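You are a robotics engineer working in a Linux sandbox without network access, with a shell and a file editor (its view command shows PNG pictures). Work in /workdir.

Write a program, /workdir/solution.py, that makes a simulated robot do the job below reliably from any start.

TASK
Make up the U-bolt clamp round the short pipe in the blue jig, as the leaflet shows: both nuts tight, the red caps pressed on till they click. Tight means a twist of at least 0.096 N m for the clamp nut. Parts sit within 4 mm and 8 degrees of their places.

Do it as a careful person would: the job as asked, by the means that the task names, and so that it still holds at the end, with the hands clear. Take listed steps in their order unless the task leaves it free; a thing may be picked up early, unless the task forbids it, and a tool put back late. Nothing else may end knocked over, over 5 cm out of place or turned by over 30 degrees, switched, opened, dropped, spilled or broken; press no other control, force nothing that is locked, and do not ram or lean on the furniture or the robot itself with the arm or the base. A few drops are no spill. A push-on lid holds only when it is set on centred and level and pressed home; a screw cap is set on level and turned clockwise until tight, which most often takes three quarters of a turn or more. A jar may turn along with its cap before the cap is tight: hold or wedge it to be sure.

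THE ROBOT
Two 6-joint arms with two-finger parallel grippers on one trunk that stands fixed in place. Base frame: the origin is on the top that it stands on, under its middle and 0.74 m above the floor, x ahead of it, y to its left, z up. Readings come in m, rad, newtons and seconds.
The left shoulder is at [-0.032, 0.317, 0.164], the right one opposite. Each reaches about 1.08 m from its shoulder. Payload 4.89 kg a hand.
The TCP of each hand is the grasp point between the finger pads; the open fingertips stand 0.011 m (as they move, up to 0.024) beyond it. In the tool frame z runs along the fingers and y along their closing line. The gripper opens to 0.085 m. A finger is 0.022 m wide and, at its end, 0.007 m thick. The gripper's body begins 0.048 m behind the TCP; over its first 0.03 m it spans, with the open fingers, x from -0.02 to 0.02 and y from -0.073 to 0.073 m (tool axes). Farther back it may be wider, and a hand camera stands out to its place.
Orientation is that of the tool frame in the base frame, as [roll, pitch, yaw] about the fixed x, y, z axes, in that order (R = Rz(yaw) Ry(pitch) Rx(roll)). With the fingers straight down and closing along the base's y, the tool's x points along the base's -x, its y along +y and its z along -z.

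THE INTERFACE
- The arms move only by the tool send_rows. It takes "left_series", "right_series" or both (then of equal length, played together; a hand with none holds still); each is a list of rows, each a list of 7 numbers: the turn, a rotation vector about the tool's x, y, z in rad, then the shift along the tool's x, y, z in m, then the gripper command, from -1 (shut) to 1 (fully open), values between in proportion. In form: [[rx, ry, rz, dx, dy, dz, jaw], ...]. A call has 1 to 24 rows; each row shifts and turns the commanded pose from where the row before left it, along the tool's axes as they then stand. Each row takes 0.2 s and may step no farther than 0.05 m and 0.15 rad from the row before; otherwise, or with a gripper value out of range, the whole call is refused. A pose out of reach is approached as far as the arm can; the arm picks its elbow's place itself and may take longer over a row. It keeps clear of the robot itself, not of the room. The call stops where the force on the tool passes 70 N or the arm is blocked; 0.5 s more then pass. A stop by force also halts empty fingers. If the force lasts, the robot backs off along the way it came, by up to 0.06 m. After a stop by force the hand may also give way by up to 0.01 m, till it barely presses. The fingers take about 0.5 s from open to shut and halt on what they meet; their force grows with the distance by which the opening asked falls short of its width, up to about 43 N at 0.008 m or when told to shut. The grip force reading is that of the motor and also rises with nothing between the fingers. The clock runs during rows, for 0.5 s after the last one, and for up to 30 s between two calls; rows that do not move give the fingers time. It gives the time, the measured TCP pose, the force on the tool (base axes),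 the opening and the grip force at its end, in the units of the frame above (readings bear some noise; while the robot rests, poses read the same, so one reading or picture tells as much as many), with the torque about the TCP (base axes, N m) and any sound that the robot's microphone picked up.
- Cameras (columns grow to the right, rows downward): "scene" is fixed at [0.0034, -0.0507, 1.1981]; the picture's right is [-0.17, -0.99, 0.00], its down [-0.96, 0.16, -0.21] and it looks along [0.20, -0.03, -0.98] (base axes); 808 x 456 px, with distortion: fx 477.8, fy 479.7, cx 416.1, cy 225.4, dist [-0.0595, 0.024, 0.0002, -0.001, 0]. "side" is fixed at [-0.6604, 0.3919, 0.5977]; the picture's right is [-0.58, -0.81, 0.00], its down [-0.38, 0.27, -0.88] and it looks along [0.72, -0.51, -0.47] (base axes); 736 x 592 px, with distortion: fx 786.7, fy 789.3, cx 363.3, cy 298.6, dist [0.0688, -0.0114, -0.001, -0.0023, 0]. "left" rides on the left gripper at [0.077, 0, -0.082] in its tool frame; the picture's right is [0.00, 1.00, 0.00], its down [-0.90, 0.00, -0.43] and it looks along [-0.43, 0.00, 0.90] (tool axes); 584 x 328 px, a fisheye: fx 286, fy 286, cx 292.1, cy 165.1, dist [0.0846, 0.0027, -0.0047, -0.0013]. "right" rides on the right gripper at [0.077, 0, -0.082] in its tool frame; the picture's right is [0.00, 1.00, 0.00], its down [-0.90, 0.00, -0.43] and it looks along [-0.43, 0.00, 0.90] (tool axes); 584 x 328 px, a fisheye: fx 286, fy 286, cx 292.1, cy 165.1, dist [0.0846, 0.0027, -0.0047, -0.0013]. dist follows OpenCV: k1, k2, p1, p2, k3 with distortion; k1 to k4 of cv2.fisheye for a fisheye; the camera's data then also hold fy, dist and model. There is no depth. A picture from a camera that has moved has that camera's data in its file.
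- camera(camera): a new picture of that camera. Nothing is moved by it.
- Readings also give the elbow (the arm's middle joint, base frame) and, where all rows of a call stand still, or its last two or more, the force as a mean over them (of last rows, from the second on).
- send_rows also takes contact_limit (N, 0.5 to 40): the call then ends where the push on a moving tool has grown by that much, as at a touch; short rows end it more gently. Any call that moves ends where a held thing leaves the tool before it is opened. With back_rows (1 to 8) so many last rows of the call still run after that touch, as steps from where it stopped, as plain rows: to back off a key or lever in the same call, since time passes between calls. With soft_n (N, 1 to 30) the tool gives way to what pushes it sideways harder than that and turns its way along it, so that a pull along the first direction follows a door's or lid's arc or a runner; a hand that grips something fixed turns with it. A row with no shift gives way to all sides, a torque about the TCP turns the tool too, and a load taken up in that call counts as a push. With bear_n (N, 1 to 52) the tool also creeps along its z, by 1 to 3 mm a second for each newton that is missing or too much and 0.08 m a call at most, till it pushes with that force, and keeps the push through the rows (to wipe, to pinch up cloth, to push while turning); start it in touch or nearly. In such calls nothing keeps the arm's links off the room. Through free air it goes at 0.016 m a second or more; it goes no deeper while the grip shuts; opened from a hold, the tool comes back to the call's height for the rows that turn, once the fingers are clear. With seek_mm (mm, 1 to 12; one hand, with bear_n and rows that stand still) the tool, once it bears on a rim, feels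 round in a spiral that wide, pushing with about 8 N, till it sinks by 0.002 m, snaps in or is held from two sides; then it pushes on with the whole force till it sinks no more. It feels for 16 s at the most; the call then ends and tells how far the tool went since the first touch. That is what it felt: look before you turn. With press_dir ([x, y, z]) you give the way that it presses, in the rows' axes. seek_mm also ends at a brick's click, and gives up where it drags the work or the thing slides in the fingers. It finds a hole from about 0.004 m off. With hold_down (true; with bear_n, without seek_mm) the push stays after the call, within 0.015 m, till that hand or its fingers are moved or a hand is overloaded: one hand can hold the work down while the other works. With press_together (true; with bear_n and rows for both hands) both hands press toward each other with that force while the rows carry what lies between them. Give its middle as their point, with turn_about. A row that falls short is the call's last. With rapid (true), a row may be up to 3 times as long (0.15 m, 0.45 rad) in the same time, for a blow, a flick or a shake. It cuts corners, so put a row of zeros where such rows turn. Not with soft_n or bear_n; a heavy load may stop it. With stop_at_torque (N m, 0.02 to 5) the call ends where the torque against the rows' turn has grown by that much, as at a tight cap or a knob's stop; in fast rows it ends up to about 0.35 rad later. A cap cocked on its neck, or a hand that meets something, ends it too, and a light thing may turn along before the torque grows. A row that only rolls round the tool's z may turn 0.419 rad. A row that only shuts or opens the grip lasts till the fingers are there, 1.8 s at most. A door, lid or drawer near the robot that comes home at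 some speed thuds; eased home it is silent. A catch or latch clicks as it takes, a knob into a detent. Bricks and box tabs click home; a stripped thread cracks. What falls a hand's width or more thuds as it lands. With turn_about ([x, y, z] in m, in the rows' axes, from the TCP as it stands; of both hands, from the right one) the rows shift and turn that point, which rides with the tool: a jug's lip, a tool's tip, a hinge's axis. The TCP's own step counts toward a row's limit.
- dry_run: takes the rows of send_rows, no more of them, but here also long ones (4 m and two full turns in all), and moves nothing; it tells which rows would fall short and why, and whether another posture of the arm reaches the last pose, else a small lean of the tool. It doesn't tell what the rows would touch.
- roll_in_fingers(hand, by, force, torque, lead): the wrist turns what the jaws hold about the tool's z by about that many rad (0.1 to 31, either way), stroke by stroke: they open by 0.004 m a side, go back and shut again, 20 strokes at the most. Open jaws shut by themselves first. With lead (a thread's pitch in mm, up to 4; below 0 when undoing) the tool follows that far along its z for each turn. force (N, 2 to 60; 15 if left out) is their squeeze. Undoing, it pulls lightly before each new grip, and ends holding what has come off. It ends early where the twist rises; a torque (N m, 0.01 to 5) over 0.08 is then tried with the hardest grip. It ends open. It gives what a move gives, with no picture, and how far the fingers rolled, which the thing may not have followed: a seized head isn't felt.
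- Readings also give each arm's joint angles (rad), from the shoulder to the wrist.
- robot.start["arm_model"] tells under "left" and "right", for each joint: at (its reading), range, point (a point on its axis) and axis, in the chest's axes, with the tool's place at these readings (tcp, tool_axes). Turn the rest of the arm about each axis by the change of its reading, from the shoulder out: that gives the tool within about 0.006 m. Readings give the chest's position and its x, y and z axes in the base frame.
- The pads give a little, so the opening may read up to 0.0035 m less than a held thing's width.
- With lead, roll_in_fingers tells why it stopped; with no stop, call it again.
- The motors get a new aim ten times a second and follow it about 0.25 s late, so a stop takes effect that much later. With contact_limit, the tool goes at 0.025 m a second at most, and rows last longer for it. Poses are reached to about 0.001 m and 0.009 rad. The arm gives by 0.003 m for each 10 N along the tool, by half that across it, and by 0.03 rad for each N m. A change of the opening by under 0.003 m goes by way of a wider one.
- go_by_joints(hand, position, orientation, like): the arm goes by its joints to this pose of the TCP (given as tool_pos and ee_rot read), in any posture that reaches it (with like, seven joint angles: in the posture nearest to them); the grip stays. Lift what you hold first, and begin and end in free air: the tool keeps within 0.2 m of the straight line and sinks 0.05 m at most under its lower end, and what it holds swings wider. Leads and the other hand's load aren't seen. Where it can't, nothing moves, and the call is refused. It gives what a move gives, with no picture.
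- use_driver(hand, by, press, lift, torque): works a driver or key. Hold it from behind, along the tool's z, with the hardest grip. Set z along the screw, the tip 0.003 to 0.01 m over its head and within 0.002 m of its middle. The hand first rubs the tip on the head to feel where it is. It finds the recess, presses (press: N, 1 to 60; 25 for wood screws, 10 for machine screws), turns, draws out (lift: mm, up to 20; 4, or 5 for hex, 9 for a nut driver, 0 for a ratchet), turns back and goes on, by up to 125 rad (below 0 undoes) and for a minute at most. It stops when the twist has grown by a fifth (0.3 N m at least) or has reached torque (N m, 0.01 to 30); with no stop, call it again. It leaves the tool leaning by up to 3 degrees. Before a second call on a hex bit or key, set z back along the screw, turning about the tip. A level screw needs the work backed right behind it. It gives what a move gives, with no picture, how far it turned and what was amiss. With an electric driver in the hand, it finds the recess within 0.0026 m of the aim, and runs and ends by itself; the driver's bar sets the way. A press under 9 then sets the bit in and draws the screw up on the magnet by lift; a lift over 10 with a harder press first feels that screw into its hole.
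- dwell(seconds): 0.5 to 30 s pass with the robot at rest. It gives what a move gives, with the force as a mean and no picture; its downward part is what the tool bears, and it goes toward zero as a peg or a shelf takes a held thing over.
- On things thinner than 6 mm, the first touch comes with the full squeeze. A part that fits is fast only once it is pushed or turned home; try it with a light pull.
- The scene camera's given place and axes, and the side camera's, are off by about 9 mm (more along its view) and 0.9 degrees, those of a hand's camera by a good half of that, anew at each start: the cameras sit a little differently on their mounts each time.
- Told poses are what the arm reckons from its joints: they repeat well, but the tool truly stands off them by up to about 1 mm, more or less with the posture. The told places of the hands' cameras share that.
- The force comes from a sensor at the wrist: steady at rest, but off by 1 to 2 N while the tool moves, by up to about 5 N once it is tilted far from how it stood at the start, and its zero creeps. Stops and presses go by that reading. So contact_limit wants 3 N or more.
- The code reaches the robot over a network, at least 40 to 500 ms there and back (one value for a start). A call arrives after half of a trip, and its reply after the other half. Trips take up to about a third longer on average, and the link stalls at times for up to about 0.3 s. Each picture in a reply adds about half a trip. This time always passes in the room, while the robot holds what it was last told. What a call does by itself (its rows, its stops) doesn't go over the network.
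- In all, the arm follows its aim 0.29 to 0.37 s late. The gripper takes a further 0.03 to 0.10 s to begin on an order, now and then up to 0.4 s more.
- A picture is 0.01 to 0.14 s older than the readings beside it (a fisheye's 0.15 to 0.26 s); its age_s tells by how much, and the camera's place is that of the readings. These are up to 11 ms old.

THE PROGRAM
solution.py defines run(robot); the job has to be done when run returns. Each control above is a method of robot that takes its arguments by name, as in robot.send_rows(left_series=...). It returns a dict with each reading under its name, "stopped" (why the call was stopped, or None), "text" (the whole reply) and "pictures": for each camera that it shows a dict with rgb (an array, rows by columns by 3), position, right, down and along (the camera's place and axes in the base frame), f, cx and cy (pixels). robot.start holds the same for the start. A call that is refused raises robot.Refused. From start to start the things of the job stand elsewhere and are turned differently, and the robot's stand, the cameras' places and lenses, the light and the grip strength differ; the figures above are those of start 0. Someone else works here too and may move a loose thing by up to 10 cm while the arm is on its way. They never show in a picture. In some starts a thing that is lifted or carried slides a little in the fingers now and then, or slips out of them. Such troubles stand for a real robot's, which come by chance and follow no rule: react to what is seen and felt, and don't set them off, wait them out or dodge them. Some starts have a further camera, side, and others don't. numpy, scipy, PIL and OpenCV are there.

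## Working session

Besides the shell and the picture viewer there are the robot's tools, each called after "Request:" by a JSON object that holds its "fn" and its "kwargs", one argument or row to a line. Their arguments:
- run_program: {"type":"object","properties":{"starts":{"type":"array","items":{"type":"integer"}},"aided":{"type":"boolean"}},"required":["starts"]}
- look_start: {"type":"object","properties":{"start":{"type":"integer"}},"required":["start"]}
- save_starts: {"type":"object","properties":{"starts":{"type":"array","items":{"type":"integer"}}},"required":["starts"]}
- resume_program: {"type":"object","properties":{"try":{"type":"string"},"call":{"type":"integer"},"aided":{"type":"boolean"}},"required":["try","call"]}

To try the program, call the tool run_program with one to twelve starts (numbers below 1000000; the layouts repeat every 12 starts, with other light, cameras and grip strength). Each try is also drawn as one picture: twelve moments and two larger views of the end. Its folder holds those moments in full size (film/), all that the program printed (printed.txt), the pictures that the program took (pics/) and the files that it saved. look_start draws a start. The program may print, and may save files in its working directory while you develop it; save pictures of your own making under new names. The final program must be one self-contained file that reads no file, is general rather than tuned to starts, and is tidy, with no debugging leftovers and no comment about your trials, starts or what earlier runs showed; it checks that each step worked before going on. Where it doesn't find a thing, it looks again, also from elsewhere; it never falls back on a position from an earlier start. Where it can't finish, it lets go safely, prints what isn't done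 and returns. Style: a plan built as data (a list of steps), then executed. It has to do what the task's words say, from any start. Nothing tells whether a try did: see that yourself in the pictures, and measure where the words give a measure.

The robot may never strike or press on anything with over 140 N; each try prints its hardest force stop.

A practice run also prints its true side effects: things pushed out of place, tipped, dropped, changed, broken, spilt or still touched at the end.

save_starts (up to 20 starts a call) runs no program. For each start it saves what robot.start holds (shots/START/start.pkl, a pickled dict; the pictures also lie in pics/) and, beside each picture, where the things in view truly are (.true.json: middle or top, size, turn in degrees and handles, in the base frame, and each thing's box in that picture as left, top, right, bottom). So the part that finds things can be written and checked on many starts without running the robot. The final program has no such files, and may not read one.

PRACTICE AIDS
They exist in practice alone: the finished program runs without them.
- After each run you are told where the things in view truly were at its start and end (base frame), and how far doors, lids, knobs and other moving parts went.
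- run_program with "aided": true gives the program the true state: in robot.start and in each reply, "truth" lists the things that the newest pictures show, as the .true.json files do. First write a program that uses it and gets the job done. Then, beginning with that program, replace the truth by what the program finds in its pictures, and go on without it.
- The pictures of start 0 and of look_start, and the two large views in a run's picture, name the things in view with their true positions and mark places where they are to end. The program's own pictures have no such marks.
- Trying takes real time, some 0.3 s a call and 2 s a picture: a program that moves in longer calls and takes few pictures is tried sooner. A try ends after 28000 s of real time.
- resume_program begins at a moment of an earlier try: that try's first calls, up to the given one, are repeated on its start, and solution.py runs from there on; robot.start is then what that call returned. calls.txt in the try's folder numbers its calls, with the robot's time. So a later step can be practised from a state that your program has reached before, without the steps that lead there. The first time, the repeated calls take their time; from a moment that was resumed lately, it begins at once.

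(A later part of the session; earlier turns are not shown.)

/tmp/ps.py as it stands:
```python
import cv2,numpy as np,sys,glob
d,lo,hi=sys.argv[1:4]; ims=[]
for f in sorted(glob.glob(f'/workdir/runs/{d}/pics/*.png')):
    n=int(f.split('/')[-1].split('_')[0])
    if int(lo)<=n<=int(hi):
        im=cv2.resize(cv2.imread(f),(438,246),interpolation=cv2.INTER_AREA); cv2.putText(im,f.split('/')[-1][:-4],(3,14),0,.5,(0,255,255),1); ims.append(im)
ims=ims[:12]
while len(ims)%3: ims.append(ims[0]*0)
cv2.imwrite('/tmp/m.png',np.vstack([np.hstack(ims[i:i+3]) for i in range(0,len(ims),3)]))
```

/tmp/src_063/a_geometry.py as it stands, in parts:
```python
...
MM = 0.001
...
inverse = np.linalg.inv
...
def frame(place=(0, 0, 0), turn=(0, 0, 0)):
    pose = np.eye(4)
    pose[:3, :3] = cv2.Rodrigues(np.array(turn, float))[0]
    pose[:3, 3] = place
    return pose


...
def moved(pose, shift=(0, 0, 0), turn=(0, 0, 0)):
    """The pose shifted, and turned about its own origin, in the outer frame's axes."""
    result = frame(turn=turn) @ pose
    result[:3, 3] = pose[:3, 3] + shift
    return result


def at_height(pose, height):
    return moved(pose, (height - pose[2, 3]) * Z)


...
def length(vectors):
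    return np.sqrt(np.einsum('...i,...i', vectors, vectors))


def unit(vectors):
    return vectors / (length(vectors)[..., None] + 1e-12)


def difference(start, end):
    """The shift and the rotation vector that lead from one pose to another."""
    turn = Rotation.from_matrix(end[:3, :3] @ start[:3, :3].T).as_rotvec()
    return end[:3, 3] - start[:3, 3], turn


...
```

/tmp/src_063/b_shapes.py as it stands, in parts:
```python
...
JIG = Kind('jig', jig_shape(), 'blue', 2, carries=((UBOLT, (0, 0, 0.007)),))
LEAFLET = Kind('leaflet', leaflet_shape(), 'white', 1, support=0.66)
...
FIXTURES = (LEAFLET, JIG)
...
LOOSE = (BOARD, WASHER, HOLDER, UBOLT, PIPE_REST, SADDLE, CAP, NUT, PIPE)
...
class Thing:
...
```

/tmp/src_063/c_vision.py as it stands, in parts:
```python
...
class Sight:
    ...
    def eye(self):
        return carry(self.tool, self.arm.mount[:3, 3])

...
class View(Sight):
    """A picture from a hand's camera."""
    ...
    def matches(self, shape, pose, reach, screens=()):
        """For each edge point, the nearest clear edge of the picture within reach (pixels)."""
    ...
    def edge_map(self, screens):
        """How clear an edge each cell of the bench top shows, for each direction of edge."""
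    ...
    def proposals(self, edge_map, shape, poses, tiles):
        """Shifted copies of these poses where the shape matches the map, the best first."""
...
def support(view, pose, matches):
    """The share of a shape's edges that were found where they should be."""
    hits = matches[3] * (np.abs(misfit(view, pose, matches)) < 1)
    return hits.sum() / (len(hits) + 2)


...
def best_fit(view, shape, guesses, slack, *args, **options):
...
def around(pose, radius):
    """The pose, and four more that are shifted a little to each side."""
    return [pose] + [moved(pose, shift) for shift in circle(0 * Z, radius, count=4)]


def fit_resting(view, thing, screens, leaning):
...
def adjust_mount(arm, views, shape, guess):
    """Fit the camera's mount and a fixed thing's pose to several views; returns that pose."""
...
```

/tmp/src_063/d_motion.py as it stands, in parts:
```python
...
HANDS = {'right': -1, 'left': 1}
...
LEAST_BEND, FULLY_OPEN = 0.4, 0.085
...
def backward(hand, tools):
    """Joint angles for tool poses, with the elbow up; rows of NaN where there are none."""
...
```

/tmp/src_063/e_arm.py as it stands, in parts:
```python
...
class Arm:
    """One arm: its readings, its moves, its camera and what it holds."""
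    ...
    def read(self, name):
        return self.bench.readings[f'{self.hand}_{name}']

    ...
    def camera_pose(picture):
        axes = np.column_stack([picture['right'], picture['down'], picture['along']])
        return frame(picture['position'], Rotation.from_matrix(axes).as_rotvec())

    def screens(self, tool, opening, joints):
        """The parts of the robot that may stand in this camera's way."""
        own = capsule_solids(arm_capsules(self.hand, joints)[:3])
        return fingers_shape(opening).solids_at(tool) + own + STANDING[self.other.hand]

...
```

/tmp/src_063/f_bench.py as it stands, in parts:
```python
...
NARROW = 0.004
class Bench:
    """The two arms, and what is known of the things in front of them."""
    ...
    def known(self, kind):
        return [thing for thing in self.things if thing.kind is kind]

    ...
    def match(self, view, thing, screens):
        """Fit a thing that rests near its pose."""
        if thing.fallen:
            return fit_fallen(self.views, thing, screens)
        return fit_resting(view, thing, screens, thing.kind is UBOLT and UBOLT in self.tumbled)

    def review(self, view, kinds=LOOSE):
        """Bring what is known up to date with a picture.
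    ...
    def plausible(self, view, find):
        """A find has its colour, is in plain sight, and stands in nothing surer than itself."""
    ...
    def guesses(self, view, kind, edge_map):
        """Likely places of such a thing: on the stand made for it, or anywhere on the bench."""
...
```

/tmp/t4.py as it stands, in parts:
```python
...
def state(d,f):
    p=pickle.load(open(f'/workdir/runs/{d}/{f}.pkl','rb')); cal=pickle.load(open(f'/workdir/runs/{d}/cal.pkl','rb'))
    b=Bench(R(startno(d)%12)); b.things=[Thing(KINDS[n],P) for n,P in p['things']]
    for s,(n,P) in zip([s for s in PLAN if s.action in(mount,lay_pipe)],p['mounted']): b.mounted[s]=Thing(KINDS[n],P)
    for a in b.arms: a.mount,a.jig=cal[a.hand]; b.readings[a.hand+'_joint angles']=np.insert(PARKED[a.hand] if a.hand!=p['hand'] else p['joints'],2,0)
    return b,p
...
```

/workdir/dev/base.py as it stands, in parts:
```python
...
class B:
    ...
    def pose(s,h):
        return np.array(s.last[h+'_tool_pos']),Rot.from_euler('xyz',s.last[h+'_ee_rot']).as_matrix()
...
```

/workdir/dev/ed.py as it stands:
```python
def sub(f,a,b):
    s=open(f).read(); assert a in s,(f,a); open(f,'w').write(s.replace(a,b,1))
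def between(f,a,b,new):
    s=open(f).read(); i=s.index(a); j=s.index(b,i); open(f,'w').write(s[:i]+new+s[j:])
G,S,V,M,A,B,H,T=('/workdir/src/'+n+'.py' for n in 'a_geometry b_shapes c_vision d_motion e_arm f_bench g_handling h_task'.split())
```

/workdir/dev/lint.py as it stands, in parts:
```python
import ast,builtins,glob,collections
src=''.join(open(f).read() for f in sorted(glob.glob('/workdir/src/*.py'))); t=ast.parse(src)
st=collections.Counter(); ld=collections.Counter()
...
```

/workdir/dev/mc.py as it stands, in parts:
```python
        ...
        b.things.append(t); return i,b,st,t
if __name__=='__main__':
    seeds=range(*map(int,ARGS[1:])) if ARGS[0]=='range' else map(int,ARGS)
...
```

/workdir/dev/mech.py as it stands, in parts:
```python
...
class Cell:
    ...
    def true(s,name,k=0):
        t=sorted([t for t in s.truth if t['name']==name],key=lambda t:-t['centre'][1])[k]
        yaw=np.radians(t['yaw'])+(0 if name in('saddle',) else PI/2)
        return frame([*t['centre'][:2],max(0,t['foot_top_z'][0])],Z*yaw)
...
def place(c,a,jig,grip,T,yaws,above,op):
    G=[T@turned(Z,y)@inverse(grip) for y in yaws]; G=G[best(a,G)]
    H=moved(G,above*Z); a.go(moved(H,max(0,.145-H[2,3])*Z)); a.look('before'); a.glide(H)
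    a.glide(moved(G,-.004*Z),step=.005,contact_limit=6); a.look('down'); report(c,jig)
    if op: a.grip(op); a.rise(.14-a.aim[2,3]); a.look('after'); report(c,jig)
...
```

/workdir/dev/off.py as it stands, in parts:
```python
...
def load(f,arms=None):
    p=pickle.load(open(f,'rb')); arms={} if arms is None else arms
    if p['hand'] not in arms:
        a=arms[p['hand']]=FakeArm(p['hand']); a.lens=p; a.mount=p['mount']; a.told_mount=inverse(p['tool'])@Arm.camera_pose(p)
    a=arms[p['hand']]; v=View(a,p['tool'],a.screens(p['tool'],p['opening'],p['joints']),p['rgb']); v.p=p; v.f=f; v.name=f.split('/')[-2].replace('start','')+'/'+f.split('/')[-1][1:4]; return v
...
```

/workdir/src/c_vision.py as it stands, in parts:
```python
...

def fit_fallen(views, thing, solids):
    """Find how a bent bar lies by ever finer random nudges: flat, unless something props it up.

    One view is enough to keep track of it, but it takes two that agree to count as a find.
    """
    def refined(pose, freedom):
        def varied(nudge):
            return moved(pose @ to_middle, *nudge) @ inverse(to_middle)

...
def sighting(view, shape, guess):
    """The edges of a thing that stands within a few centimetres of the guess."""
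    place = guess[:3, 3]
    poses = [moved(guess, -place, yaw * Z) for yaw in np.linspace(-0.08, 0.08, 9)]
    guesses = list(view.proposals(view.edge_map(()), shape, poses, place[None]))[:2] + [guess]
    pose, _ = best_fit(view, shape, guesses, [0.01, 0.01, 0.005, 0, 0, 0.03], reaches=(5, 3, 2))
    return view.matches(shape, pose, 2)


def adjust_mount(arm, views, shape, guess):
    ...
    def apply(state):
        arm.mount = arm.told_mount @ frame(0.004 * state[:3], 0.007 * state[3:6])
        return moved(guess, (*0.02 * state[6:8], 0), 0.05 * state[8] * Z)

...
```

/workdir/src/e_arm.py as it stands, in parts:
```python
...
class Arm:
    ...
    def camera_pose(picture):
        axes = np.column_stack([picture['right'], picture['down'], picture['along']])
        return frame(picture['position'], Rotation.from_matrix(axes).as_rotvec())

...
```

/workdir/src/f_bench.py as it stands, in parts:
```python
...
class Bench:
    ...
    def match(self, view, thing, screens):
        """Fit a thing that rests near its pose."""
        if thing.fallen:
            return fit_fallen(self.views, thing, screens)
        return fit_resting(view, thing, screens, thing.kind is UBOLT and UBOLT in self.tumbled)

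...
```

View /tmp/e4.png

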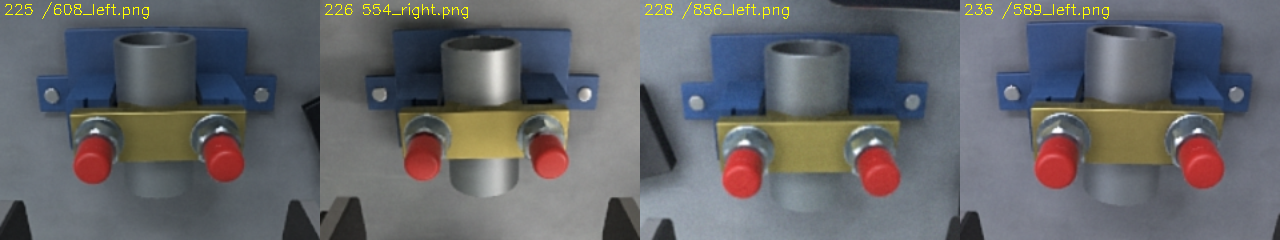

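View /tmp/m.png

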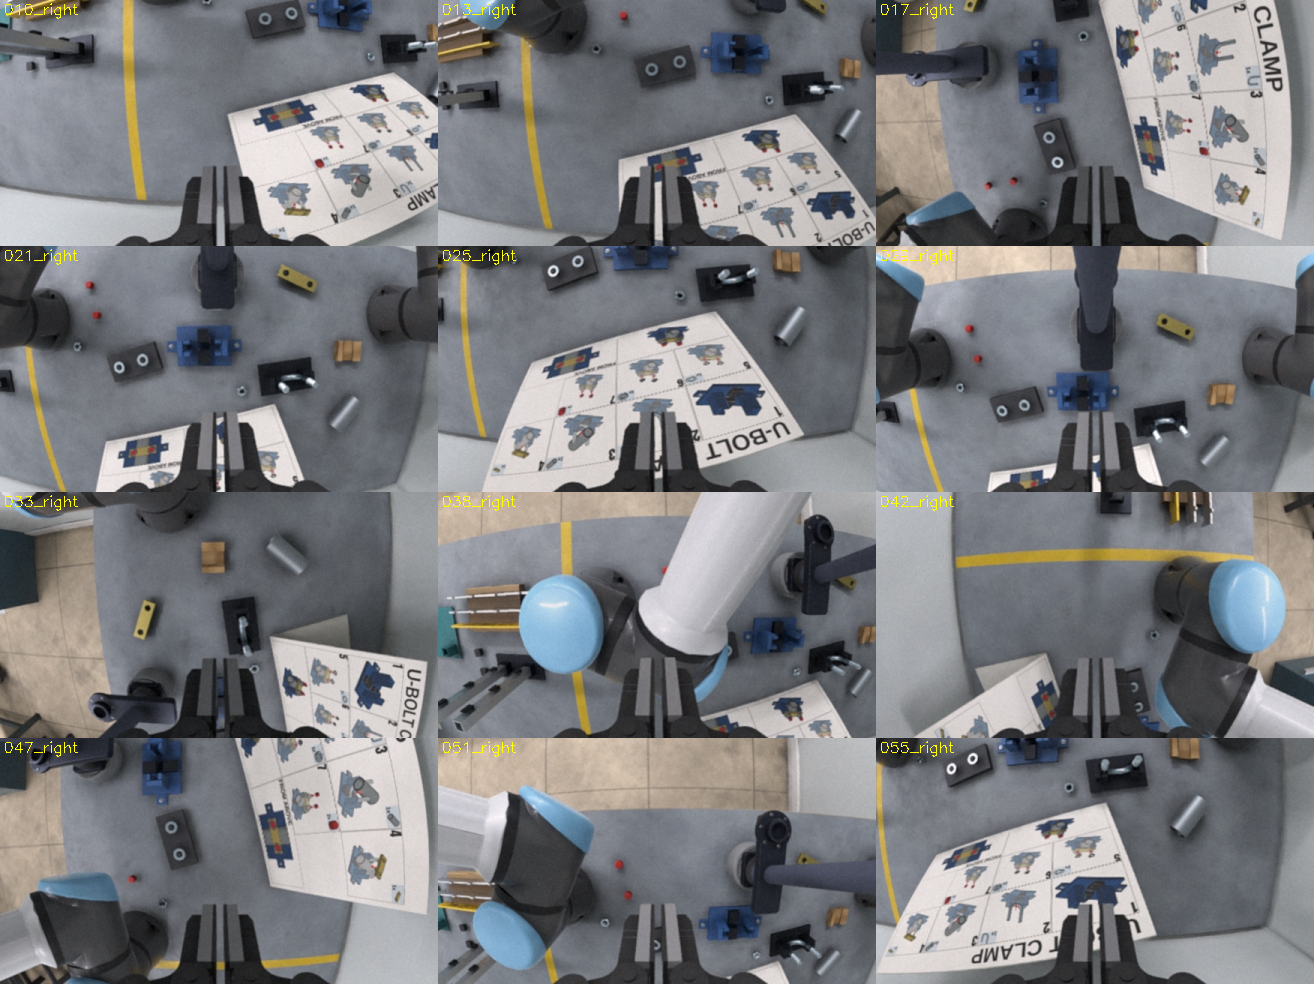

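```bash
cd /workdir && cat runs/063_start228/pics/021_right.json; ls runs | grep -E "^0(46|47|5[5-8]|63)_" | tr '\n' ' '; cat > dev/jigs.py <<'EOF'
# development only: how well is the jig seen in the overview pictures of earlier runs?
import sys,glob,json,types
ARGS=sys.argv[1:]
exec(''.join(open(f).read() for f in sorted(glob.glob('/workdir/src/*.py'))))
def pic(f):
    p=json.load(open(f[:-3]+'json')); p['rgb']=cv2.imread(f)[...,::-1].copy(); return p
MOUNT=np.eye(4); MOUNT[:3,:3]=np.column_stack([[0,1,0],unit(np.array([-.9013,0,-.4332])),unit(np.array([-.4332,0,.9013]))]); MOUNT[:3,3]=(.077,0,-.082)
def offline(d):
    b=Bench.__new__(Bench); b.things,b.mounted,b.last_seen,b.tumbled,b.views,b.failed=[],{},{},set(),[],[]
    b.needed={k:k.support for k in FIXTURES+LOOSE}; b.arms=[]
    for h in HANDS:
        a=Arm.__new__(Arm); a.bench,a.hand,a.load=b,h,None; a.lens=pic(sorted(glob.glob(f'/workdir/runs/{d}/pics/00[12]_{h}.png'))[0]); a.mount=a.told_mount=MOUNT; b.arms.append(a)
    return b
def view_of(b,f,opening=NARROW):
    p=pic(f); a=b.arms['left' in f]; tool=Arm.camera_pose(p)@inverse(MOUNT)
    j=backward(a.hand,tool)[0]
    return View(a,tool,a.screens(tool,opening,j),p['rgb'])
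def overviews(d):
    for f in sorted(glob.glob(f'/workdir/runs/{d}/pics/*.png')):
        if int(f.split('/')[-1][:3])>2:
            if json.load(open(f[:-3]+'json'))['position'][2]<.4: return
            yield f
if __name__=='__main__':
  for d in ARGS:
    b=offline(d); L=int(d.split('start')[1])%12; true=np.array((.14,-.03) if L==0 else (.19,-.03) if L in(3,5,10) else (.19,-.08))
    out=[]
    for f in list(overviews(d))[:8]:
        v=view_of(b,f); b.views=[v]
        fs=[b.match(v,g,[]) for g in b.guesses(v,JIG,v.edge_map(()))]
        fs=[t for t in fs if b.plausible(v,t)]
        good=[t.support for t in fs if length(t.pose[:2,3]-true)<.015 and abs(t.pose[1,0])<.1]; bad=[t.support for t in fs if t.support not in good]
        out.append(f"{max(good+[0]):.2f}/{max(bad+[0]):.2f}".replace('0.00','-').replace('0.','.'))
    print(d,' '.join(out),flush=True)
EOF
export OMP_NUM_THREADS=1; (python dev/jigs.py $(ls runs | grep -E "^063_") > /tmp/j1.txt 2>&1 &  python dev/jigs.py $(ls runs | grep -E "^05[68]_start2") > /tmp/j2.txt 2>&1; wait); cat /tmp/j1.txt /tmp/j2.txt
```

```text
{"position": [0.1039, -0.0006, 0.4667], "right": [0.0, 1.0, 0.0037], "down": [0.9814, -0.0007, 0.1922], "along": [0.1922, 0.0036, -0.9814], "f": 286.0, "cx": 292.1, "cy": 165.1, "fy": 286.0, "dist": [0.0846, 0.0027, -0.0047, -0.0013], "model": "fisheye", "age_s": 0.245}046_start100 046_start101 046_start102 046_start103 046_start104 046_start105 046_start106 046_start107 046_start108 046_start109 046_start110 046_start111 047_start102 055_start200 055_start201 055_start202 055_start203 055_start204 055_start206 055_start207 055_start208 055_start209 055_start210 055_start211 056_start204 056_start207 057_start204 058_start212 058_start213 058_start214 058_start215 058_start216 058_start217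 058_start218 058_start219 058_start220 058_start221 058_start222 058_start223 063_start224 063_start225 063_start226 063_start227 063_start228 063_start229 063_start230 063_start232 063_start233 063_start234 063_start235 063_start224 .43/.19 .55/.42 .52/.20 .55/.26 .55/.22 -/- -/- .33/.23
063_start225 .70/.29
063_start226 .75/.34
063_start227 .66/.23
063_start228 -/- .37/.22 .39/.29 .45/.29 -/.29 -/- -/- .39/-
063_start229 .66/.29
063_start230 .75/.35
063_start232 .67/.24
063_start233 .75/.28
063_start234 .64/.21
063_start235 .71/.32
056_start204 .68/.26 -/-
056_start207 -/.75
058_start212 .75/.24
058_start213 .73/.31
058_start214 .65/.29
058_start215 .80/.29
058_start216 -/.24 .64/.26
058_start217 .52/.33 .57/.28 .62/.36
058_start218 .67/-
058_start219 .77/.37
058_start220 .69/.24
058_start221 .74/.31
058_start222 .78/.25
058_start223 .75/.24
```

```bash
cd /workdir && cat > dev/cals.py <<'EOF'
# development only: the calibration of earlier runs, offline
import sys; A2=sys.argv[1:]; __name__='x'
exec(open('/workdir/dev/jigs.py').read())
def groups(d):
    g=[]
    for f in sorted(glob.glob(f'/workdir/runs/{d}/pics/*.png')):
        if int(f.split('/')[-1][:3])>2:
            z=json.load(open(f[:-3]+'json'))['position'][2]
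            if abs(z-.222)<.004 and (not g or ('left' in f)==('left' in g[-1])): g.append(f); continue
            if len(g)>=3: yield g
            g=[f] if abs(z-.222)<.004 else []
            if z<.2: return
def truejig(d):
    L=int(d.split('start')[1])%12; return frame((*((.14,-.03) if L==0 else (.19,-.03) if L in(3,5,10) else (.19,-.08)),0))
for d in A2:
    b=offline(d)
    for g in groups(d):
        vs=[view_of(b,f,FULLY_OPEN) for f in g]; a=vs[0].arm; a.mount=a.told_mount
        try: P=adjust_mount(a,vs,JIG.shape,truejig(d))
        except Setback: print(d,g[0][-13:],'disagree'); continue
        print(d,g[0][-13:-4],'grain %.1f grey %d'%(np.mean([v.grain for v in vs]),vs[0].grey.mean()),[round(float(support(v,P,v.matches(JIG.shape,P,1.5))),2) for v in vs],(difference(a.told_mount,a.mount)[0]/MM).round(1),np.degrees(difference(a.told_mount,a.mount)[1]).round(1),flush=True)
EOF
export OMP_NUM_THREADS=1; (python dev/cals.py $(ls runs | grep -E "^063_") > /tmp/j1.txt 2>&1 &  python dev/cals.py $(ls runs | grep -E "^058_start2") > /tmp/j2.txt 2>&1; wait); cat /tmp/j1.txt /tmp/j2.txt
```

```text
063_start224 074_right grain 1.3 grey 97 [0.69, 0.57, 0.75, 0.83, 0.69] [-2.2 -1.  11.6] [ 0.4 -0.   0.6]
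063_start224 /096_left grain 1.6 grey 114 [0.63, 0.73, 0.79, 0.7, 0.69] [  5.2   0.3 -11.5] [-0.7  0.3 -0.8]
063_start225 016_right grain 1.2 grey 89 [0.79, 0.78, 0.76, 0.78, 0.76] [2.9 1.  8.9] [-0.  0. -0.]
063_start225 /039_left grain 1.4 grey 89 [0.8, 0.71, 0.81, 0.78, 0.72] [-1.1  1.4 -7.2] [-0.1  0.4 -0. ]
063_start226 016_right grain 1.6 grey 110 [0.72, 0.71, 0.76, 0.78, 0.69] [  3.9  -1.5 -15.1] [ 0.1 -0.1 -0.2]
063_start226 /038_left grain 1.7 grey 116 [0.7, 0.71, 0.88, 0.75, 0.69] [-0.1 -4.2 -4.3] [0.  0.1 0.1]
063_start227 015_right grain 1.2 grey 104 [0.79, 0.78, 0.73, 0.75, 0.77] [-2.8  4.3  1.7] [ 0.  -0.2  0.3]
063_start227 /038_left grain 1.4 grey 129 [0.77, 0.82, 0.8, 0.8, 0.73] [-1.8 -1.1  2.9] [-0.2 -0.2 -0.3]
063_start228 209_right.png disagree
063_start228 261_right grain 2.2 grey 91 [0.63, 0.62, 0.59, 0.68, 0.63] [-4.6  0.1 17.5] [-0.3  0.3  0.7]
063_start228 /279_left grain 2.3 grey 116 [0.66, 0.66, 0.69, 0.63, 0.64] [-0.7 -3.3 -0. ] [-0.2  0.8  0.4]
063_start229 016_right grain 1.8 grey 93 [0.64, 0.6, 0.62, 0.66, 0.64] [-2.4  0.4 -5.1] [ 0.2  0.2 -0. ]
063_start229 /040_left grain 1.3 grey 109 [0.77, 0.76, 0.74, 0.77, 0.78] [ 2.6 -1.7  0.9] [ 0.3 -0.1  0.2]
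063_start230 017_right grain 1.2 grey 100 [0.82, 0.79, 0.8, 0.79, 0.74] [ 2.4  3.3 -1.9] [-0.5  0.6  0.2]
063_start230 /041_left grain 1.2 grey 109 [0.78, 0.75, 0.77, 0.8, 0.75] [-7.6  2.2  0.8] [-0.8  0.2 -0.1]
063_start232 016_right grain 2.1 grey 85 [0.69, 0.66, 0.67, 0.66, 0.67] [-3.3  4.3 -0.5] [-0.1  0.7 -0.2]
063_start232 /039_left grain 1.8 grey 98 [0.75, 0.77, 0.71, 0.75, 0.73] [ 2.3 -3.5 -5.3] [ 0.3 -0.2  0.1]
063_start233 016_right grain 1.6 grey 119 [0.78, 0.76, 0.74, 0.81, 0.77] [-1.1  1.5 -1.5] [ 0.  -0.   0.3]
063_start233 /038_left grain 1.4 grey 133 [0.83, 0.77, 0.84, 0.79, 0.73] [-5.9 -0.5  5.5] [-0.5 -0.   0. ]
063_start234 017_right grain 1.3 grey 87 [0.69, 0.65, 0.71, 0.77, 0.67] [-6.8  0.5 -2.5] [-0.3  0.4  0.1]
063_start234 /040_left grain 2.1 grey 110 [0.69, 0.74, 0.74, 0.68, 0.68] [-2.5  0.4  1.7] [0.1 0.3 0. ]
063_start235 017_right grain 1.5 grey 106 [0.78, 0.75, 0.76, 0.79, 0.75] [-0.7  2.9 -2.1] [-0.2 -0.   0.3]
063_start235 /041_left grain 1.6 grey 112 [0.77, 0.7, 0.78, 0.76, 0.75] [-6.4 -2.1  7.2] [ 0.1  0.2 -0.2]
058_start212 016_right grain 1.3 grey 97 [0.77, 0.75, 0.8, 0.8, 0.77] [1.8 4.9 1.9] [ 0.6 -0.1  0.1]
058_start212 /039_left grain 2.1 grey 123 [0.74, 0.76, 0.76, 0.73, 0.68] [-8.5  5.1  1.2] [ 0.7 -0.5  0.1]
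058_start212 109_right grain 1.2 grey 91 [0.64, 0.68, 0.73] [1.5 4.1 1.4] [0.4 0.1 0. ]
058_start213 016_right grain 1.5 grey 72 [0.73, 0.74, 0.75, 0.7, 0.74] [ 3.4 -4.6 -5.7] [ 0.1 -0.  -0.2]
058_start213 /039_left grain 2.3 grey 113 [0.7, 0.66, 0.69, 0.67, 0.68] [-6.3  4.6  0.8] [-0.1  0.1  0.4]
058_start214 016_right grain 1.3 grey 91 [0.75, 0.71, 0.77, 0.84, 0.72] [-0.3  4.1  6.6] [0.2 0.3 0.1]
058_start214 /038_left grain 2.3 grey 101 [0.6, 0.63, 0.67, 0.61, 0.55] [-3.7 -1.8  9.7] [ 0.1 -0.1 -0.2]
058_start215 015_right grain 1.4 grey 147 [0.77, 0.79, 0.82, 0.85, 0.79] [-0.7 -0.  -5.4] [-0.2  0.7  0.2]
058_start215 /038_left grain 1.4 grey 134 [0.75, 0.76, 0.86, 0.81, 0.76] [-5.  -2.5  7.3] [ 0.4 -0.6  0.4]
058_start216 018_right grain 2.1 grey 113 [0.71, 0.65, 0.68, 0.76, 0.68] [ 1.9 -1.9 -8.5] [ 0.1  0.2 -0.7]
058_start216 /040_left grain 1.3 grey 113 [0.72, 0.78, 0.81, 0.8, 0.72] [ 0.4 -1.1  5.4] [-0.6  0.2 -0.3]
058_start217 021_right grain 2.2 grey 86 [0.58, 0.56, 0.62, 0.72, 0.61] [ 1.1 -1.9  7. ] [-0.2 -0.  -0.2]
058_start217 /044_left grain 2.0 grey 139 [0.64, 0.76, 0.77, 0.71, 0.62] [1.8 2.7 0.8] [0.3 0.2 0.8]
058_start218 016_right grain 1.5 grey 105 [0.74, 0.78, 0.72, 0.76, 0.72] [-4.8 -5.1  8.7] [-0.2 -0.3  0.4]
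058_start218 /039_left grain 2.5 grey 111 [0.64, 0.7, 0.72, 0.68, 0.62] [ 0.8 -5.7 -6. ] [-0.4  0.4  0.2]
058_start219 015_right grain 1.2 grey 101 [0.79, 0.76, 0.74, 0.82, 0.8] [ 3.3 -2.8 -8.7] [0.3 0.1 0.3]
058_start219 /037_left grain 1.7 grey 125 [0.73, 0.75, 0.76, 0.7, 0.74] [ 0.6 -2.5  2.4] [ 0.2 -0.1 -0.4]
058_start220 016_right grain 1.2 grey 84 [0.76, 0.73, 0.78, 0.77, 0.74] [-2.4  1.9  6.2] [-0.1  0.3  0.8]
058_start220 /039_left grain 1.9 grey 119 [0.75, 0.78, 0.79, 0.75, 0.71] [-0.4  0.8 -2. ] [-0.1 -0.1 -0.4]
058_start221 016_right grain 1.2 grey 94 [0.77, 0.72, 0.75, 0.81, 0.74] [ -2.6  -0.2 -10.1] [-0.  -0.4  0.2]
058_start221 /038_left grain 2.3 grey 125 [0.72, 0.73, 0.79, 0.74, 0.66] [-2.8 -0.  -2.9] [ 0.3  0.2 -0.2]
058_start222 016_right grain 1.6 grey 105 [0.8, 0.77, 0.83, 0.82, 0.74] [-0.4 -1.4  4.1] [0.3 0.4 0.4]
058_start222 /039_left grain 1.8 grey 131 [0.76, 0.75, 0.82, 0.8, 0.75] [-1.6  4.1  6.5] [-0.2 -0.3 -0.2]
058_start223 016_right grain 1.2 grey 113 [0.8, 0.78, 0.84, 0.83, 0.79] [ 4.5  0.7 -1.1] [ 0.1  0.1 -0.2]
058_start223 /039_left grain 1.5 grey 94 [0.7, 0.72, 0.79, 0.7, 0.72] [ 0.8 -3.  -1.9] [-0.6  0.2 -0.1]
```

```bash
cd /workdir && python /tmp/ps.py 063_start228 200 262
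```

```text
(no output)
```

View /tmp/m.png

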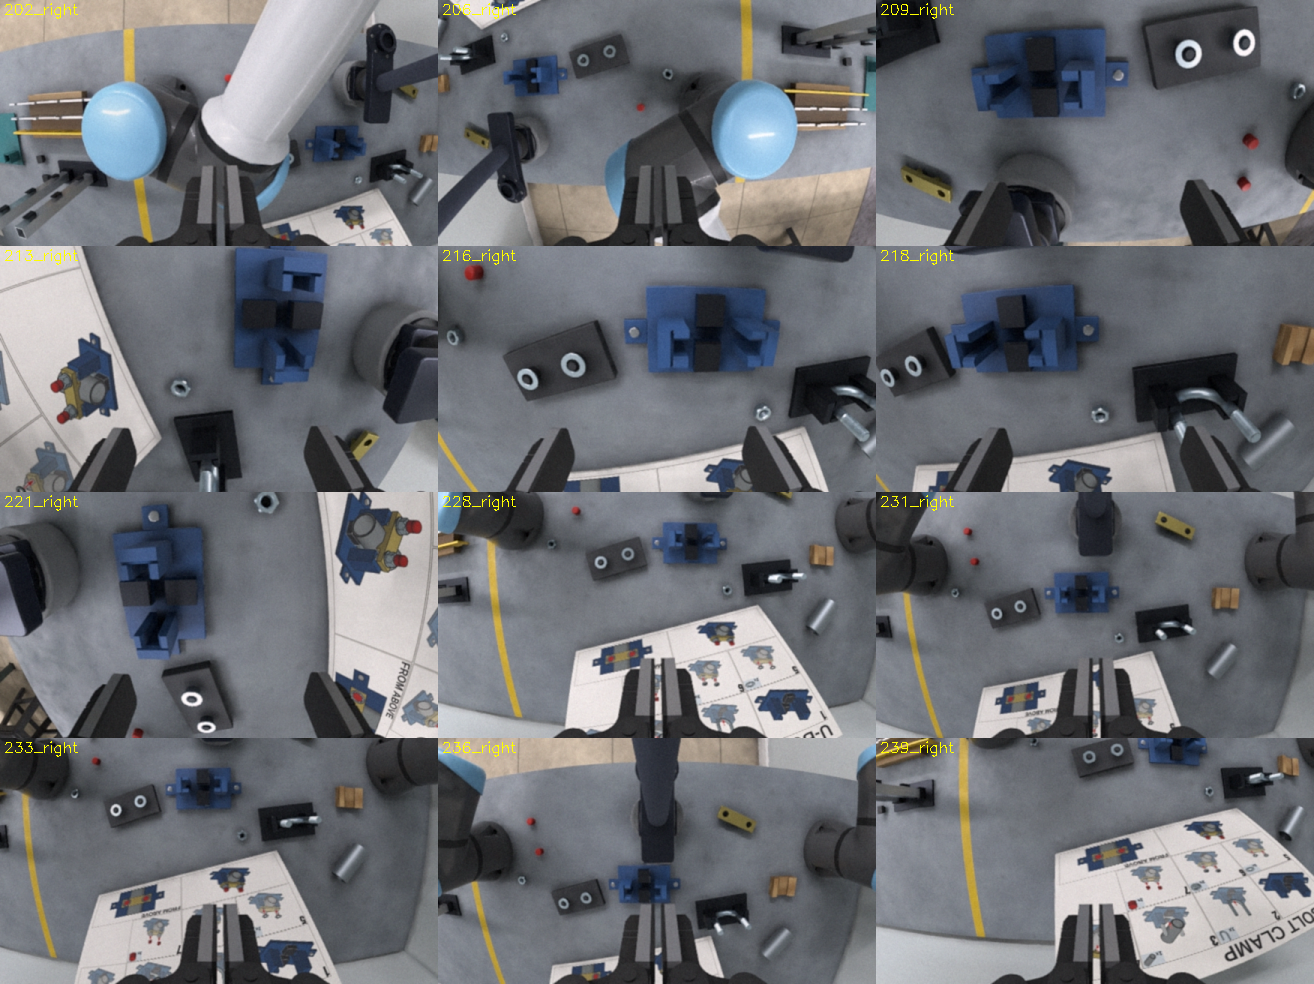

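```bash
cd /workdir && cat > dev/stress.py <<'EOF'
# development only: finding and calibrating with larger mount errors
import sys; A3=sys.argv[1:]; sys.argv=sys.argv[:1]
exec(open('/workdir/dev/cals.py').read())
rng=np.random.default_rng(1)
def err(k): return frame((*rng.normal(0,.005,2),(.023,-.023,.016,-.016)[k]),rng.normal(0,.009,3))
def retold(a,true,E,f,opening):
    # the robot reports the nominal mount; here the truth is kept and the told one is moved
    v=view_of(b,f,opening); a.mount=a.told_mount=true@E; return v
for d in A3:
    b=offline(d); g=[g for g in groups(d) if 'right' in g[0] and len(g)>3][-1]; a=b.arms[0]; a.jig=None
    vs=[view_of(b,f,FULLY_OPEN) for f in g]; P=adjust_mount(a,vs,JIG.shape,truejig(d)); true=a.mount; out=[]
    for k in range(4):
        E=err(k); a.mount=a.told_mount=true@E; b.things=[]; t0=time.time() if 'time' in dir() else 0
        for n,f in enumerate(list(overviews(d))[:4]):
            b.review(view_of(b,f),FIXTURES)
            if len(b.things)==2: break
        s=' '.join(f'{t.kind.name[0]}{t.support:.2f}' for t in b.things)
        guess=b.known(JIG)[0].pose if b.known(JIG) else moved(P,(.008,-.008,0))
        try: Q=adjust_mount(a,vs,JIG.shape,guess); r='%.1f'%(length(difference(true,a.mount)[0])/MM)
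        except Setback: r='FAIL'
        out.append(f'[{n} {s} e{length((guess-P)[:3,3])/MM:.0f} {r}]')
    print(d[-3:],*out,flush=True)
EOF
export OMP_NUM_THREADS=1; run(){ (python dev/stress.py 063_start224 063_start225 063_start228 063_start229 > /tmp/j1.txt 2>&1 &  python dev/stress.py 058_start217 058_start216 058_start212 063_start232 > /tmp/j2.txt 2>&1; wait); cat /tmp/j1.txt /tmp/j2.txt; }; time run
cat > /tmp/e1.py <<'EOF'
exec(open('/workdir/dev/ed.py').read())
sub(V,'''def fit_fallen(views''','''def fit_roughly(view, shape, guesses):
    """Fit a fixed thing in the view of a camera that may sit well off its told place."""
    return best_fit(view, shape, guesses, [0.01, 0.01, 0.015, 0, 0, 0.05], reaches=(5, 3, 2, 1.5))


def fit_fallen(views''')
sub(V,'''    poses = [moved(guess, -place, yaw * Z) for yaw in np.linspace(-0.08, 0.08, 9)]
    guesses = list(view.proposals(view.edge_map(()), shape, poses, place[None]))[:2] + [guess]
    pose, _ = best_fit(view, shape, guesses, [0.01, 0.01, 0.005, 0, 0, 0.03], reaches=(5, 3, 2))
    return view.matches(shape, pose, 2)
''','''    poses = [moved(guess, rise * MM * Z - place, yaw * Z)
             for rise in range(-24, 25, 6) for yaw in np.linspace(-0.08, 0.08, 9)]
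    guesses = list(view.proposals(view.edge_map(()), shape, poses, place[None]))[:2] + [guess]
    return view.matches(shape, fit_roughly(view, shape, guesses)[0], 2)
''')
sub(V,'''frame(0.004 * state[:3], 0.007 * state[3:6])''','''frame(state[:3] * (0.004, 0.004, 0.008), 0.007 * state[3:6])''')
sub(B,'''        if thing.fallen:
            return fit_fallen(''','''        if thing.kind in FIXTURES:
            pose, backing = fit_roughly(view, thing.kind.shape, around(thing.pose, 0.004))
            return Thing(thing.kind, at_height(pose, 0), backing)
        if thing.fallen:
            return fit_fallen(''')
EOF
python /tmp/e1.py; time run
```

```text
224 [3 l0.72 e11 FAIL] [3 l0.85 e11 0.1] [3 l0.73 e11 0.1] [3 l0.84 e11 0.0]
225 [0 l0.77 e11 FAIL] [0 l0.73 e11 0.0] [0 l0.90 j0.68 e13 0.2] [0 l0.66 e11 0.0]
228 [3 l0.64 e11 FAIL] [3 l0.71 e11 0.0] [3 l0.74 e11 FAIL] [3 l0.72 e11 0.0]
229 [0 l0.71 e11 0.0] [0 l0.74 e11 0.1] [0 l0.87 e11 0.0] [0 l0.73 e11 0.0]
217 [2 l0.67 e11 FAIL] [2 l0.89 e11 0.0] [2 l0.84 e11 0.0] [2 l0.86 e11 0.0]
216 [1 l0.73 e11 FAIL] [1 l0.70 e11 0.0] [1 l0.90 e11 FAIL] [1 l0.74 e11 0.0]
212 [0 l0.72 e11 0.0] [0 l0.74 e11 0.0] [0 l0.76 j0.68 e8 0.1] [0 l0.78 e11 0.0]
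232 [0 l0.75 e11 FAIL] [0 l0.71 e11 FAIL] [0 l0.85 j0.63 e9 0.4] [0 l0.72 e11 0.0]
224 [0 l0.89 j0.66 e12 0.1] [0 l0.82 j0.67 e7 0.0] [0 l0.87 j0.67 e10 0.1] [0 l0.80 j0.67 e3 0.0]
225 [0 l0.92 j0.70 e7 0.0] [0 l0.85 j0.73 e9 0.0] [0 l0.90 j0.69 e17 0.0] [0 l0.83 j0.74 e4 0.0]
228 [2 l0.92 j0.60 e9 FAIL] [3 l0.81 j0.67 e5 0.0] [2 l0.81 j0.60 e6 0.0] [2 l0.90 j0.60 e10 0.0]
229 [0 l0.86 j0.65 e12 0.0] [0 l0.80 j0.63 e10 0.1] [0 l0.86 j0.66 e10 0.0] [0 l0.86 j0.66 e3 0.0]
217 [0 l0.80 j0.61 e12 0.0] [0 l0.74 j0.63 e7 0.0] [0 l0.77 j0.62 e11 0.0] [0 l0.77 j0.62 e3 0.0]
216 [1 l0.93 j0.64 e6 0.1] [0 l0.82 j0.67 e14 0.0] [1 l0.90 j0.66 e17 0.0] [0 l0.80 j0.68 e7 0.0]
212 [0 l0.87 j0.74 e12 0.0] [0 l0.88 j0.76 e2 0.0] [0 l0.91 j0.74 e1 0.0] [0 l0.86 j0.75 e12 0.0]
232 [0 l0.83 j0.67 e14 0.0] [0 l0.85 j0.68 e11 0.1] [0 l0.87 j0.71 e9 0.0] [0 l0.83 j0.67 e3 0.0]
real	3m9.896s
user	5m31.503s
sys	0m2.979s

real	2m15.031s
user	4m1.889s
sys	0m2.915s
```

```bash
cd /workdir && sed -i 's/poses, place\[None\]))\[:2\] + \[guess\]/poses, place[None]))[:4] + [guess]/' src/c_vision.py && python - <<'EOF'
s=open('/workdir/dev/jigs.py').read()
s=s.replace("""        out.append(f"{max""","""        ls=[t for t in [b.match(v,g,[]) for g in b.guesses(v,LEAFLET,v.edge_map(()))] if b.plausible(v,t)]
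        out.append('L'+','.join(f'{t.support:.2f}@{t.pose[0,3]*100:.0f}:{t.pose[1,3]*100:.0f}' for t in ls if t.support>.45))
        out.append(f"{max""")
open('/workdir/dev/jigs.py','w').write(s)
EOF
export OMP_NUM_THREADS=1; (python dev/jigs.py $(ls runs | grep -E "^063_") > /tmp/j1.txt 2>&1 &  (python dev/jigs.py $(ls runs | grep -E "^058_start2") ; python dev/stress.py 063_start224 063_start225 063_start228) > /tmp/j2.txt 2>&1; wait); cat /tmp/j1.txt /tmp/j2.txt
```

```text
063_start224 L0.70@41:4,0.60@41:4,0.81@35:-9 .67/.22 L0.47@42:1,0.45@41:1 .63/.28 L .70/.25 L .73/.32 L0.80@35:-11,0.87@35:-10,0.65@36:-13 .70/.43 L -/- L -/- L .52/.32
063_start225 L0.88@38:-12,0.89@38:-12,0.52@46:1 .73/.33
063_start226 L0.90@36:-7,0.87@36:-6,0.67@43:-10 .74/.43
063_start227 L0.85@33:-6,0.85@33:-6,0.58@38:-7 .75/.30
063_start228 L0.80@31:-7,0.65@31:-5 -/- L0.77@32:-8,0.46@40:-0 .58/.24 L .59/.28 L .67/.33 L0.73@32:-8,0.77@32:-9,0.67@40:-16 -/.30 L -/- L -/- L .62/-
063_start229 L0.89@36:-2,0.62@43:1,0.64@43:0 .66/.27
063_start230 L0.88@39:-17,0.88@39:-17,0.70@47:-10 .76/.35
063_start232 L0.83@34:2,0.55@40:3,0.61@41:4 .67/.24
063_start233 L0.87@36:-2,0.87@36:-2,0.63@43:-3 .76/.35
063_start234 L0.86@38:-10,0.54@43:-8,0.64@45:-8 .65/.21
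063_start235 L0.89@36:3,0.70@43:6,0.53@40:6 .69/.33
058_start212 L0.90@35:-11,0.90@35:-11,0.78@42:4 .76/.33
058_start213 L0.88@38:-11,0.69@45:-9,0.66@45:-2 .69/.30
058_start214 L0.84@36:-7,0.89@36:-8,0.55@43:7 .76/.32
058_start215 L0.85@34:-6,0.84@34:-6,0.57@39:-6 .81/.29
058_start216 L0.88@32:-8,0.66@40:-11,0.60@37:1 -/.25 L0.90@32:-8,0.72@39:-1,0.74@39:-1 .64/.26
058_start217 L0.78@37:-2,0.80@37:-0,0.80@37:-0 .62/.22 L0.90@38:1,0.90@38:1,0.54@40:0 .60/.28 L .65/.28
058_start218 L0.85@38:-14,0.85@38:-14,0.66@45:-17 .77/-
058_start219 L0.90@37:3,0.69@45:6,0.64@39:4 .81/.38
058_start220 L0.87@34:2,0.62@39:4,0.66@40:5 .73/.29
058_start221 L0.91@35:-2,0.85@35:-1,0.63@42:-1 .78/.34
058_start222 L0.86@39:-10,0.86@39:-10,0.86@39:-10 .77/.26
058_start223 L0.87@37:3,0.68@44:6,0.52@41:6 .74/.24
224 [0 l0.89 j0.66 e12 0.1] [0 l0.82 j0.67 e7 0.0] [0 l0.87 j0.67 e10 0.1] [0 l0.80 j0.67 e3 0.0]
225 [0 l0.92 j0.70 e7 0.0] [0 l0.85 j0.73 e9 0.0] [0 l0.90 j0.69 e17 0.0] [0 l0.83 j0.74 e4 0.0]
228 [2 l0.92 j0.60 e9 FAIL] [3 l0.81 j0.67 e5 0.0] [2 l0.81 j0.60 e6 0.0] [2 l0.90 j0.60 e10 0.0]
```

```bash
cd /workdir && grep -n "def leaflet_shape" -A22 src/b_shapes.py; cat > dev/leafs.py <<'EOF'
# development only: true and false fits of the leaflet
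import sys; A2=sys.argv[1:]; __name__='x'
exec(open('/workdir/dev/jigs.py').read())
TRUE={8:(.446,-.095,-81),9:(.472,-.113,-89),10:(.459,-.069,-87),11:(.434,-.065,-94),0:(.413,-.057,-76),1:(.463,-.014,-87),2:(.484,-.165,-94),3:(.471,.029,-87),4:(.438,.011,-98),5:(.457,-.029,-93),6:(.483,-.113,-97),7:(.459,.036,-89)}
def trueleaf(d):
    x,y,a=TRUE[int(d.split('start')[1])%12]; a=np.radians(a+90); return np.array([x-.098*np.cos(a),y-.098*np.sin(a)])
for d in A2:
    b=offline(d); T=trueleaf(d); out=[]
    for f in list(overviews(d))[:24]:
        v=view_of(b,f); b.views=[v]; gs=list(b.guesses(v,LEAFLET,v.edge_map(()))); r=[]
        for fs in [fit_resting(v,g,[],False) for g in gs],[b.match(v,g,[]) for g in gs]:
            fs=[t for t in fs if b.plausible(v,t)]
            good=[t.support for t in fs if length(t.pose[:2,3]-T)<.025]; bad=[t.support for t in fs if t.support not in good]
            r.append(f"{max(good+[0]):.2f}/{max(bad+[0]):.2f}".replace('0.00','-').replace('0.',''))
        if r!=['-/-']*2: out.append('>'.join(r))
    print(d[-3:],'  '.join(out),flush=True)
EOF
export OMP_NUM_THREADS=1; (python dev/leafs.py $(ls runs | grep -E "^063_") > /tmp/j1.txt 2>&1 &  python dev/leafs.py $(ls runs | grep -E "^05[58]_start2|^046") > /tmp/j2.txt 2>&1; wait); cat /tmp/j1.txt /tmp/j2.txt
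```

```text
100:def leaflet_shape():
101-    shape = Shape().line((0, -210, 2), (0, 210, 2), 10)
102-    for y in (-210, 210):
103-        shape.line((0, y, 2), (46, y, 68), 4)
104-    return shape.solid(np.vstack([corners((0, 193), (-210, 210), [0]),
105-                                  corners((183, 193), (-210, 210), [265])]))
106-
107-
108-def holder_shape():
109-    shape = Shape(dull=True).box((-35, 35), (-60, 60), (0, 6))
110-    shape.rectangle((-35, 35), (-60, 60), 0).rectangle((-35, 35), (-60, 60), 6)
111-    return shape.box((-14, 14), (22, 46), (6, 51)).box((-14, 14), (-46, -22), (6, 51))
112-
113-
114-def board_shape():
115-    shape = Shape().rectangle((-30, 30), (-58, 58), 15).box((-30, 30), (-58, 58), (0, 15))
116-    shape.rectangle((-30, 30), (-58, 58), 0)
117-    return shape.rod((0, -28, 15), (0, -28, 26), 9).rod((0, 28, 15), (0, 28, 26), 9)
118-
119-
120-def rest_shape():
121-    shape = Shape(dull=True).box((-22, 22), (-30, 30), (0, 10)).rectangle((-22, 22), (-30, 30), 0)
122-    for ys in ((-30, -18), (18, 30)):
Traceback (most recent call last):
  File "/workdir/dev/leafs.py", line 10, in <module>
    v=view_of(b,f); b.views=[v]; gs=list(b.guesses(v,LEAFLET,v.edge_map(()))); r=[]
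  File "<string>", line 17, in view_of
  File "<string>", line 1196, in screens
  File "<string>", line 896, in capsule_solids
  File "<string>", line 175, in rod
  File "<string>", line 167, in solid
  File "<string>", line 94, in hull
  File "scipy/spatial/_qhull.pyx", line 2492, in scipy.spatial._qhull.ConvexHull.__init__
  File "scipy/spatial/_qhull.pyx", line 284, in scipy.spatial._qhull._Qhull.__init__
ValueError: Points cannot contain NaN
100 77/49>80/52
101 73/47>76/51
102 81/65>88/66
103 73/59>81/59
104 81/43>89/70
105 85/41>89/59
106 85/72>90/67
107 81/65>81/63
108 80/62>88/61  87/59>92/-
109 81/58>86/60
110 79/60>84/72
111 80/68>91/66
200 84/41>91/73
201 87/71>87/71
202 79/49>90/52
203 77/55>86/58
204 -/63>-/66
206 73/33>87/72
207 86/45>85/45
208 80/->82/-
209 83/62>84/60
210 79/53>88/53
211 75/63>84/65
212 87/51>90/78
213 87/68>88/69
214 76/56>89/55
215 82/55>85/57
216 89/63>88/66  89/71>90/74
217 79/->80/-  -/71>-/90
218 80/59>85/66
219 84/70>90/69
220 73/57>87/66
221 90/63>91/63
222 80/->86/-
223 80/69>87/68
```

```bash
cd /workdir && grep -n "def tinted" -A14 src/b_shapes.py; grep -n "def clash" -A12 src/b_shapes.py; python /tmp/ps.py 055_start204 3 16;  grep -h "leaflet" runs/05[2-4]_*/log.txt | head -40
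```

```text
182:def tinted(colour, red, green, blue):
183-    """Whether a patch has this colour, given its channels as multiples of the bench top's."""
184-    return {'red': red > 1.5 * green,
185-            'yellow': green > 1.1 * blue and red < 1.25 * green,
186-            'wood': green > 1.2 * blue and red > 1.17 * green,
187-            'blue': blue > 1.3 * red,
188-            'black': green < 0.56,
189-            'grey': 0.33 < green < 1,
190-            'white': min(red, green, blue) > 1.05,
191-            'steel': green > 0.5 and max(red, green, blue) < 1.25 * min(red, green, blue)}[colour]
192-
193-
194-@dataclass
195-class Hold:
196-    """Where a thing is gripped, in mm: the point between the pads, the thing's span there, and
337:def clash(one, other):
338-    """Whether two things would stand in each other."""
339-    def enters(a, b):
340-        return solid_distances(carry(a.pose, a.kind.shape.cores), b.solids).min() < -leeway
341-
342-    leeway = max({UBOLT: 0.004, LEAFLET: 0.025}.get(thing.kind, 0) for thing in (one, other))
343-    related = one.bears(other) or other.bears(one)
344-    return not related and (enters(one, other) or enters(other, one))
    scan v9 leaflet [ 534.6 -163. ] 0.84 err 50.7
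    scan v9 leaflet [ 535.1 -156.1] 0.86 err 51.9
    scan v9 leaflet [612.1 -86.6] 0.73 err 150.2
    scan v9 leaflet [516.4  34.2] 0.84 err 45.8
    scan v9 leaflet [515.8  45.8] 0.84 err 48.2
    scan v9 leaflet [592.6  10.9] 0.80 err 122.8
    scan v9 leaflet [487.2  10.2] 0.73 err 49.3
    scan v9 leaflet [537.5  11.9] 0.57 err 99.5
    scan v9 leaflet [541.4  10.8] 0.58 err 103.4
    scan v9 leaflet [497.8 -28.6] 0.79 err 40.8
    scan v9 leaflet [498.4 -17.3] 0.85 err 43.0
    scan v9 leaflet [565.7 -42.5] 0.55 err 109.5
    scan v9 leaflet [ 519.6 -125.3] 0.90 err 38.6
    scan v9 leaflet [ 535.1 -118.8] 0.58 err 52.4
    scan v9 leaflet [606.4 -23.5] 0.41 err 152.5
    scan v9 leaflet [506.2  34.4] 0.81 
    scan v9 leaflet [575.8  63.7] 0.67 
    scan v9 leaflet [572.4  37. ] 0.48 
```

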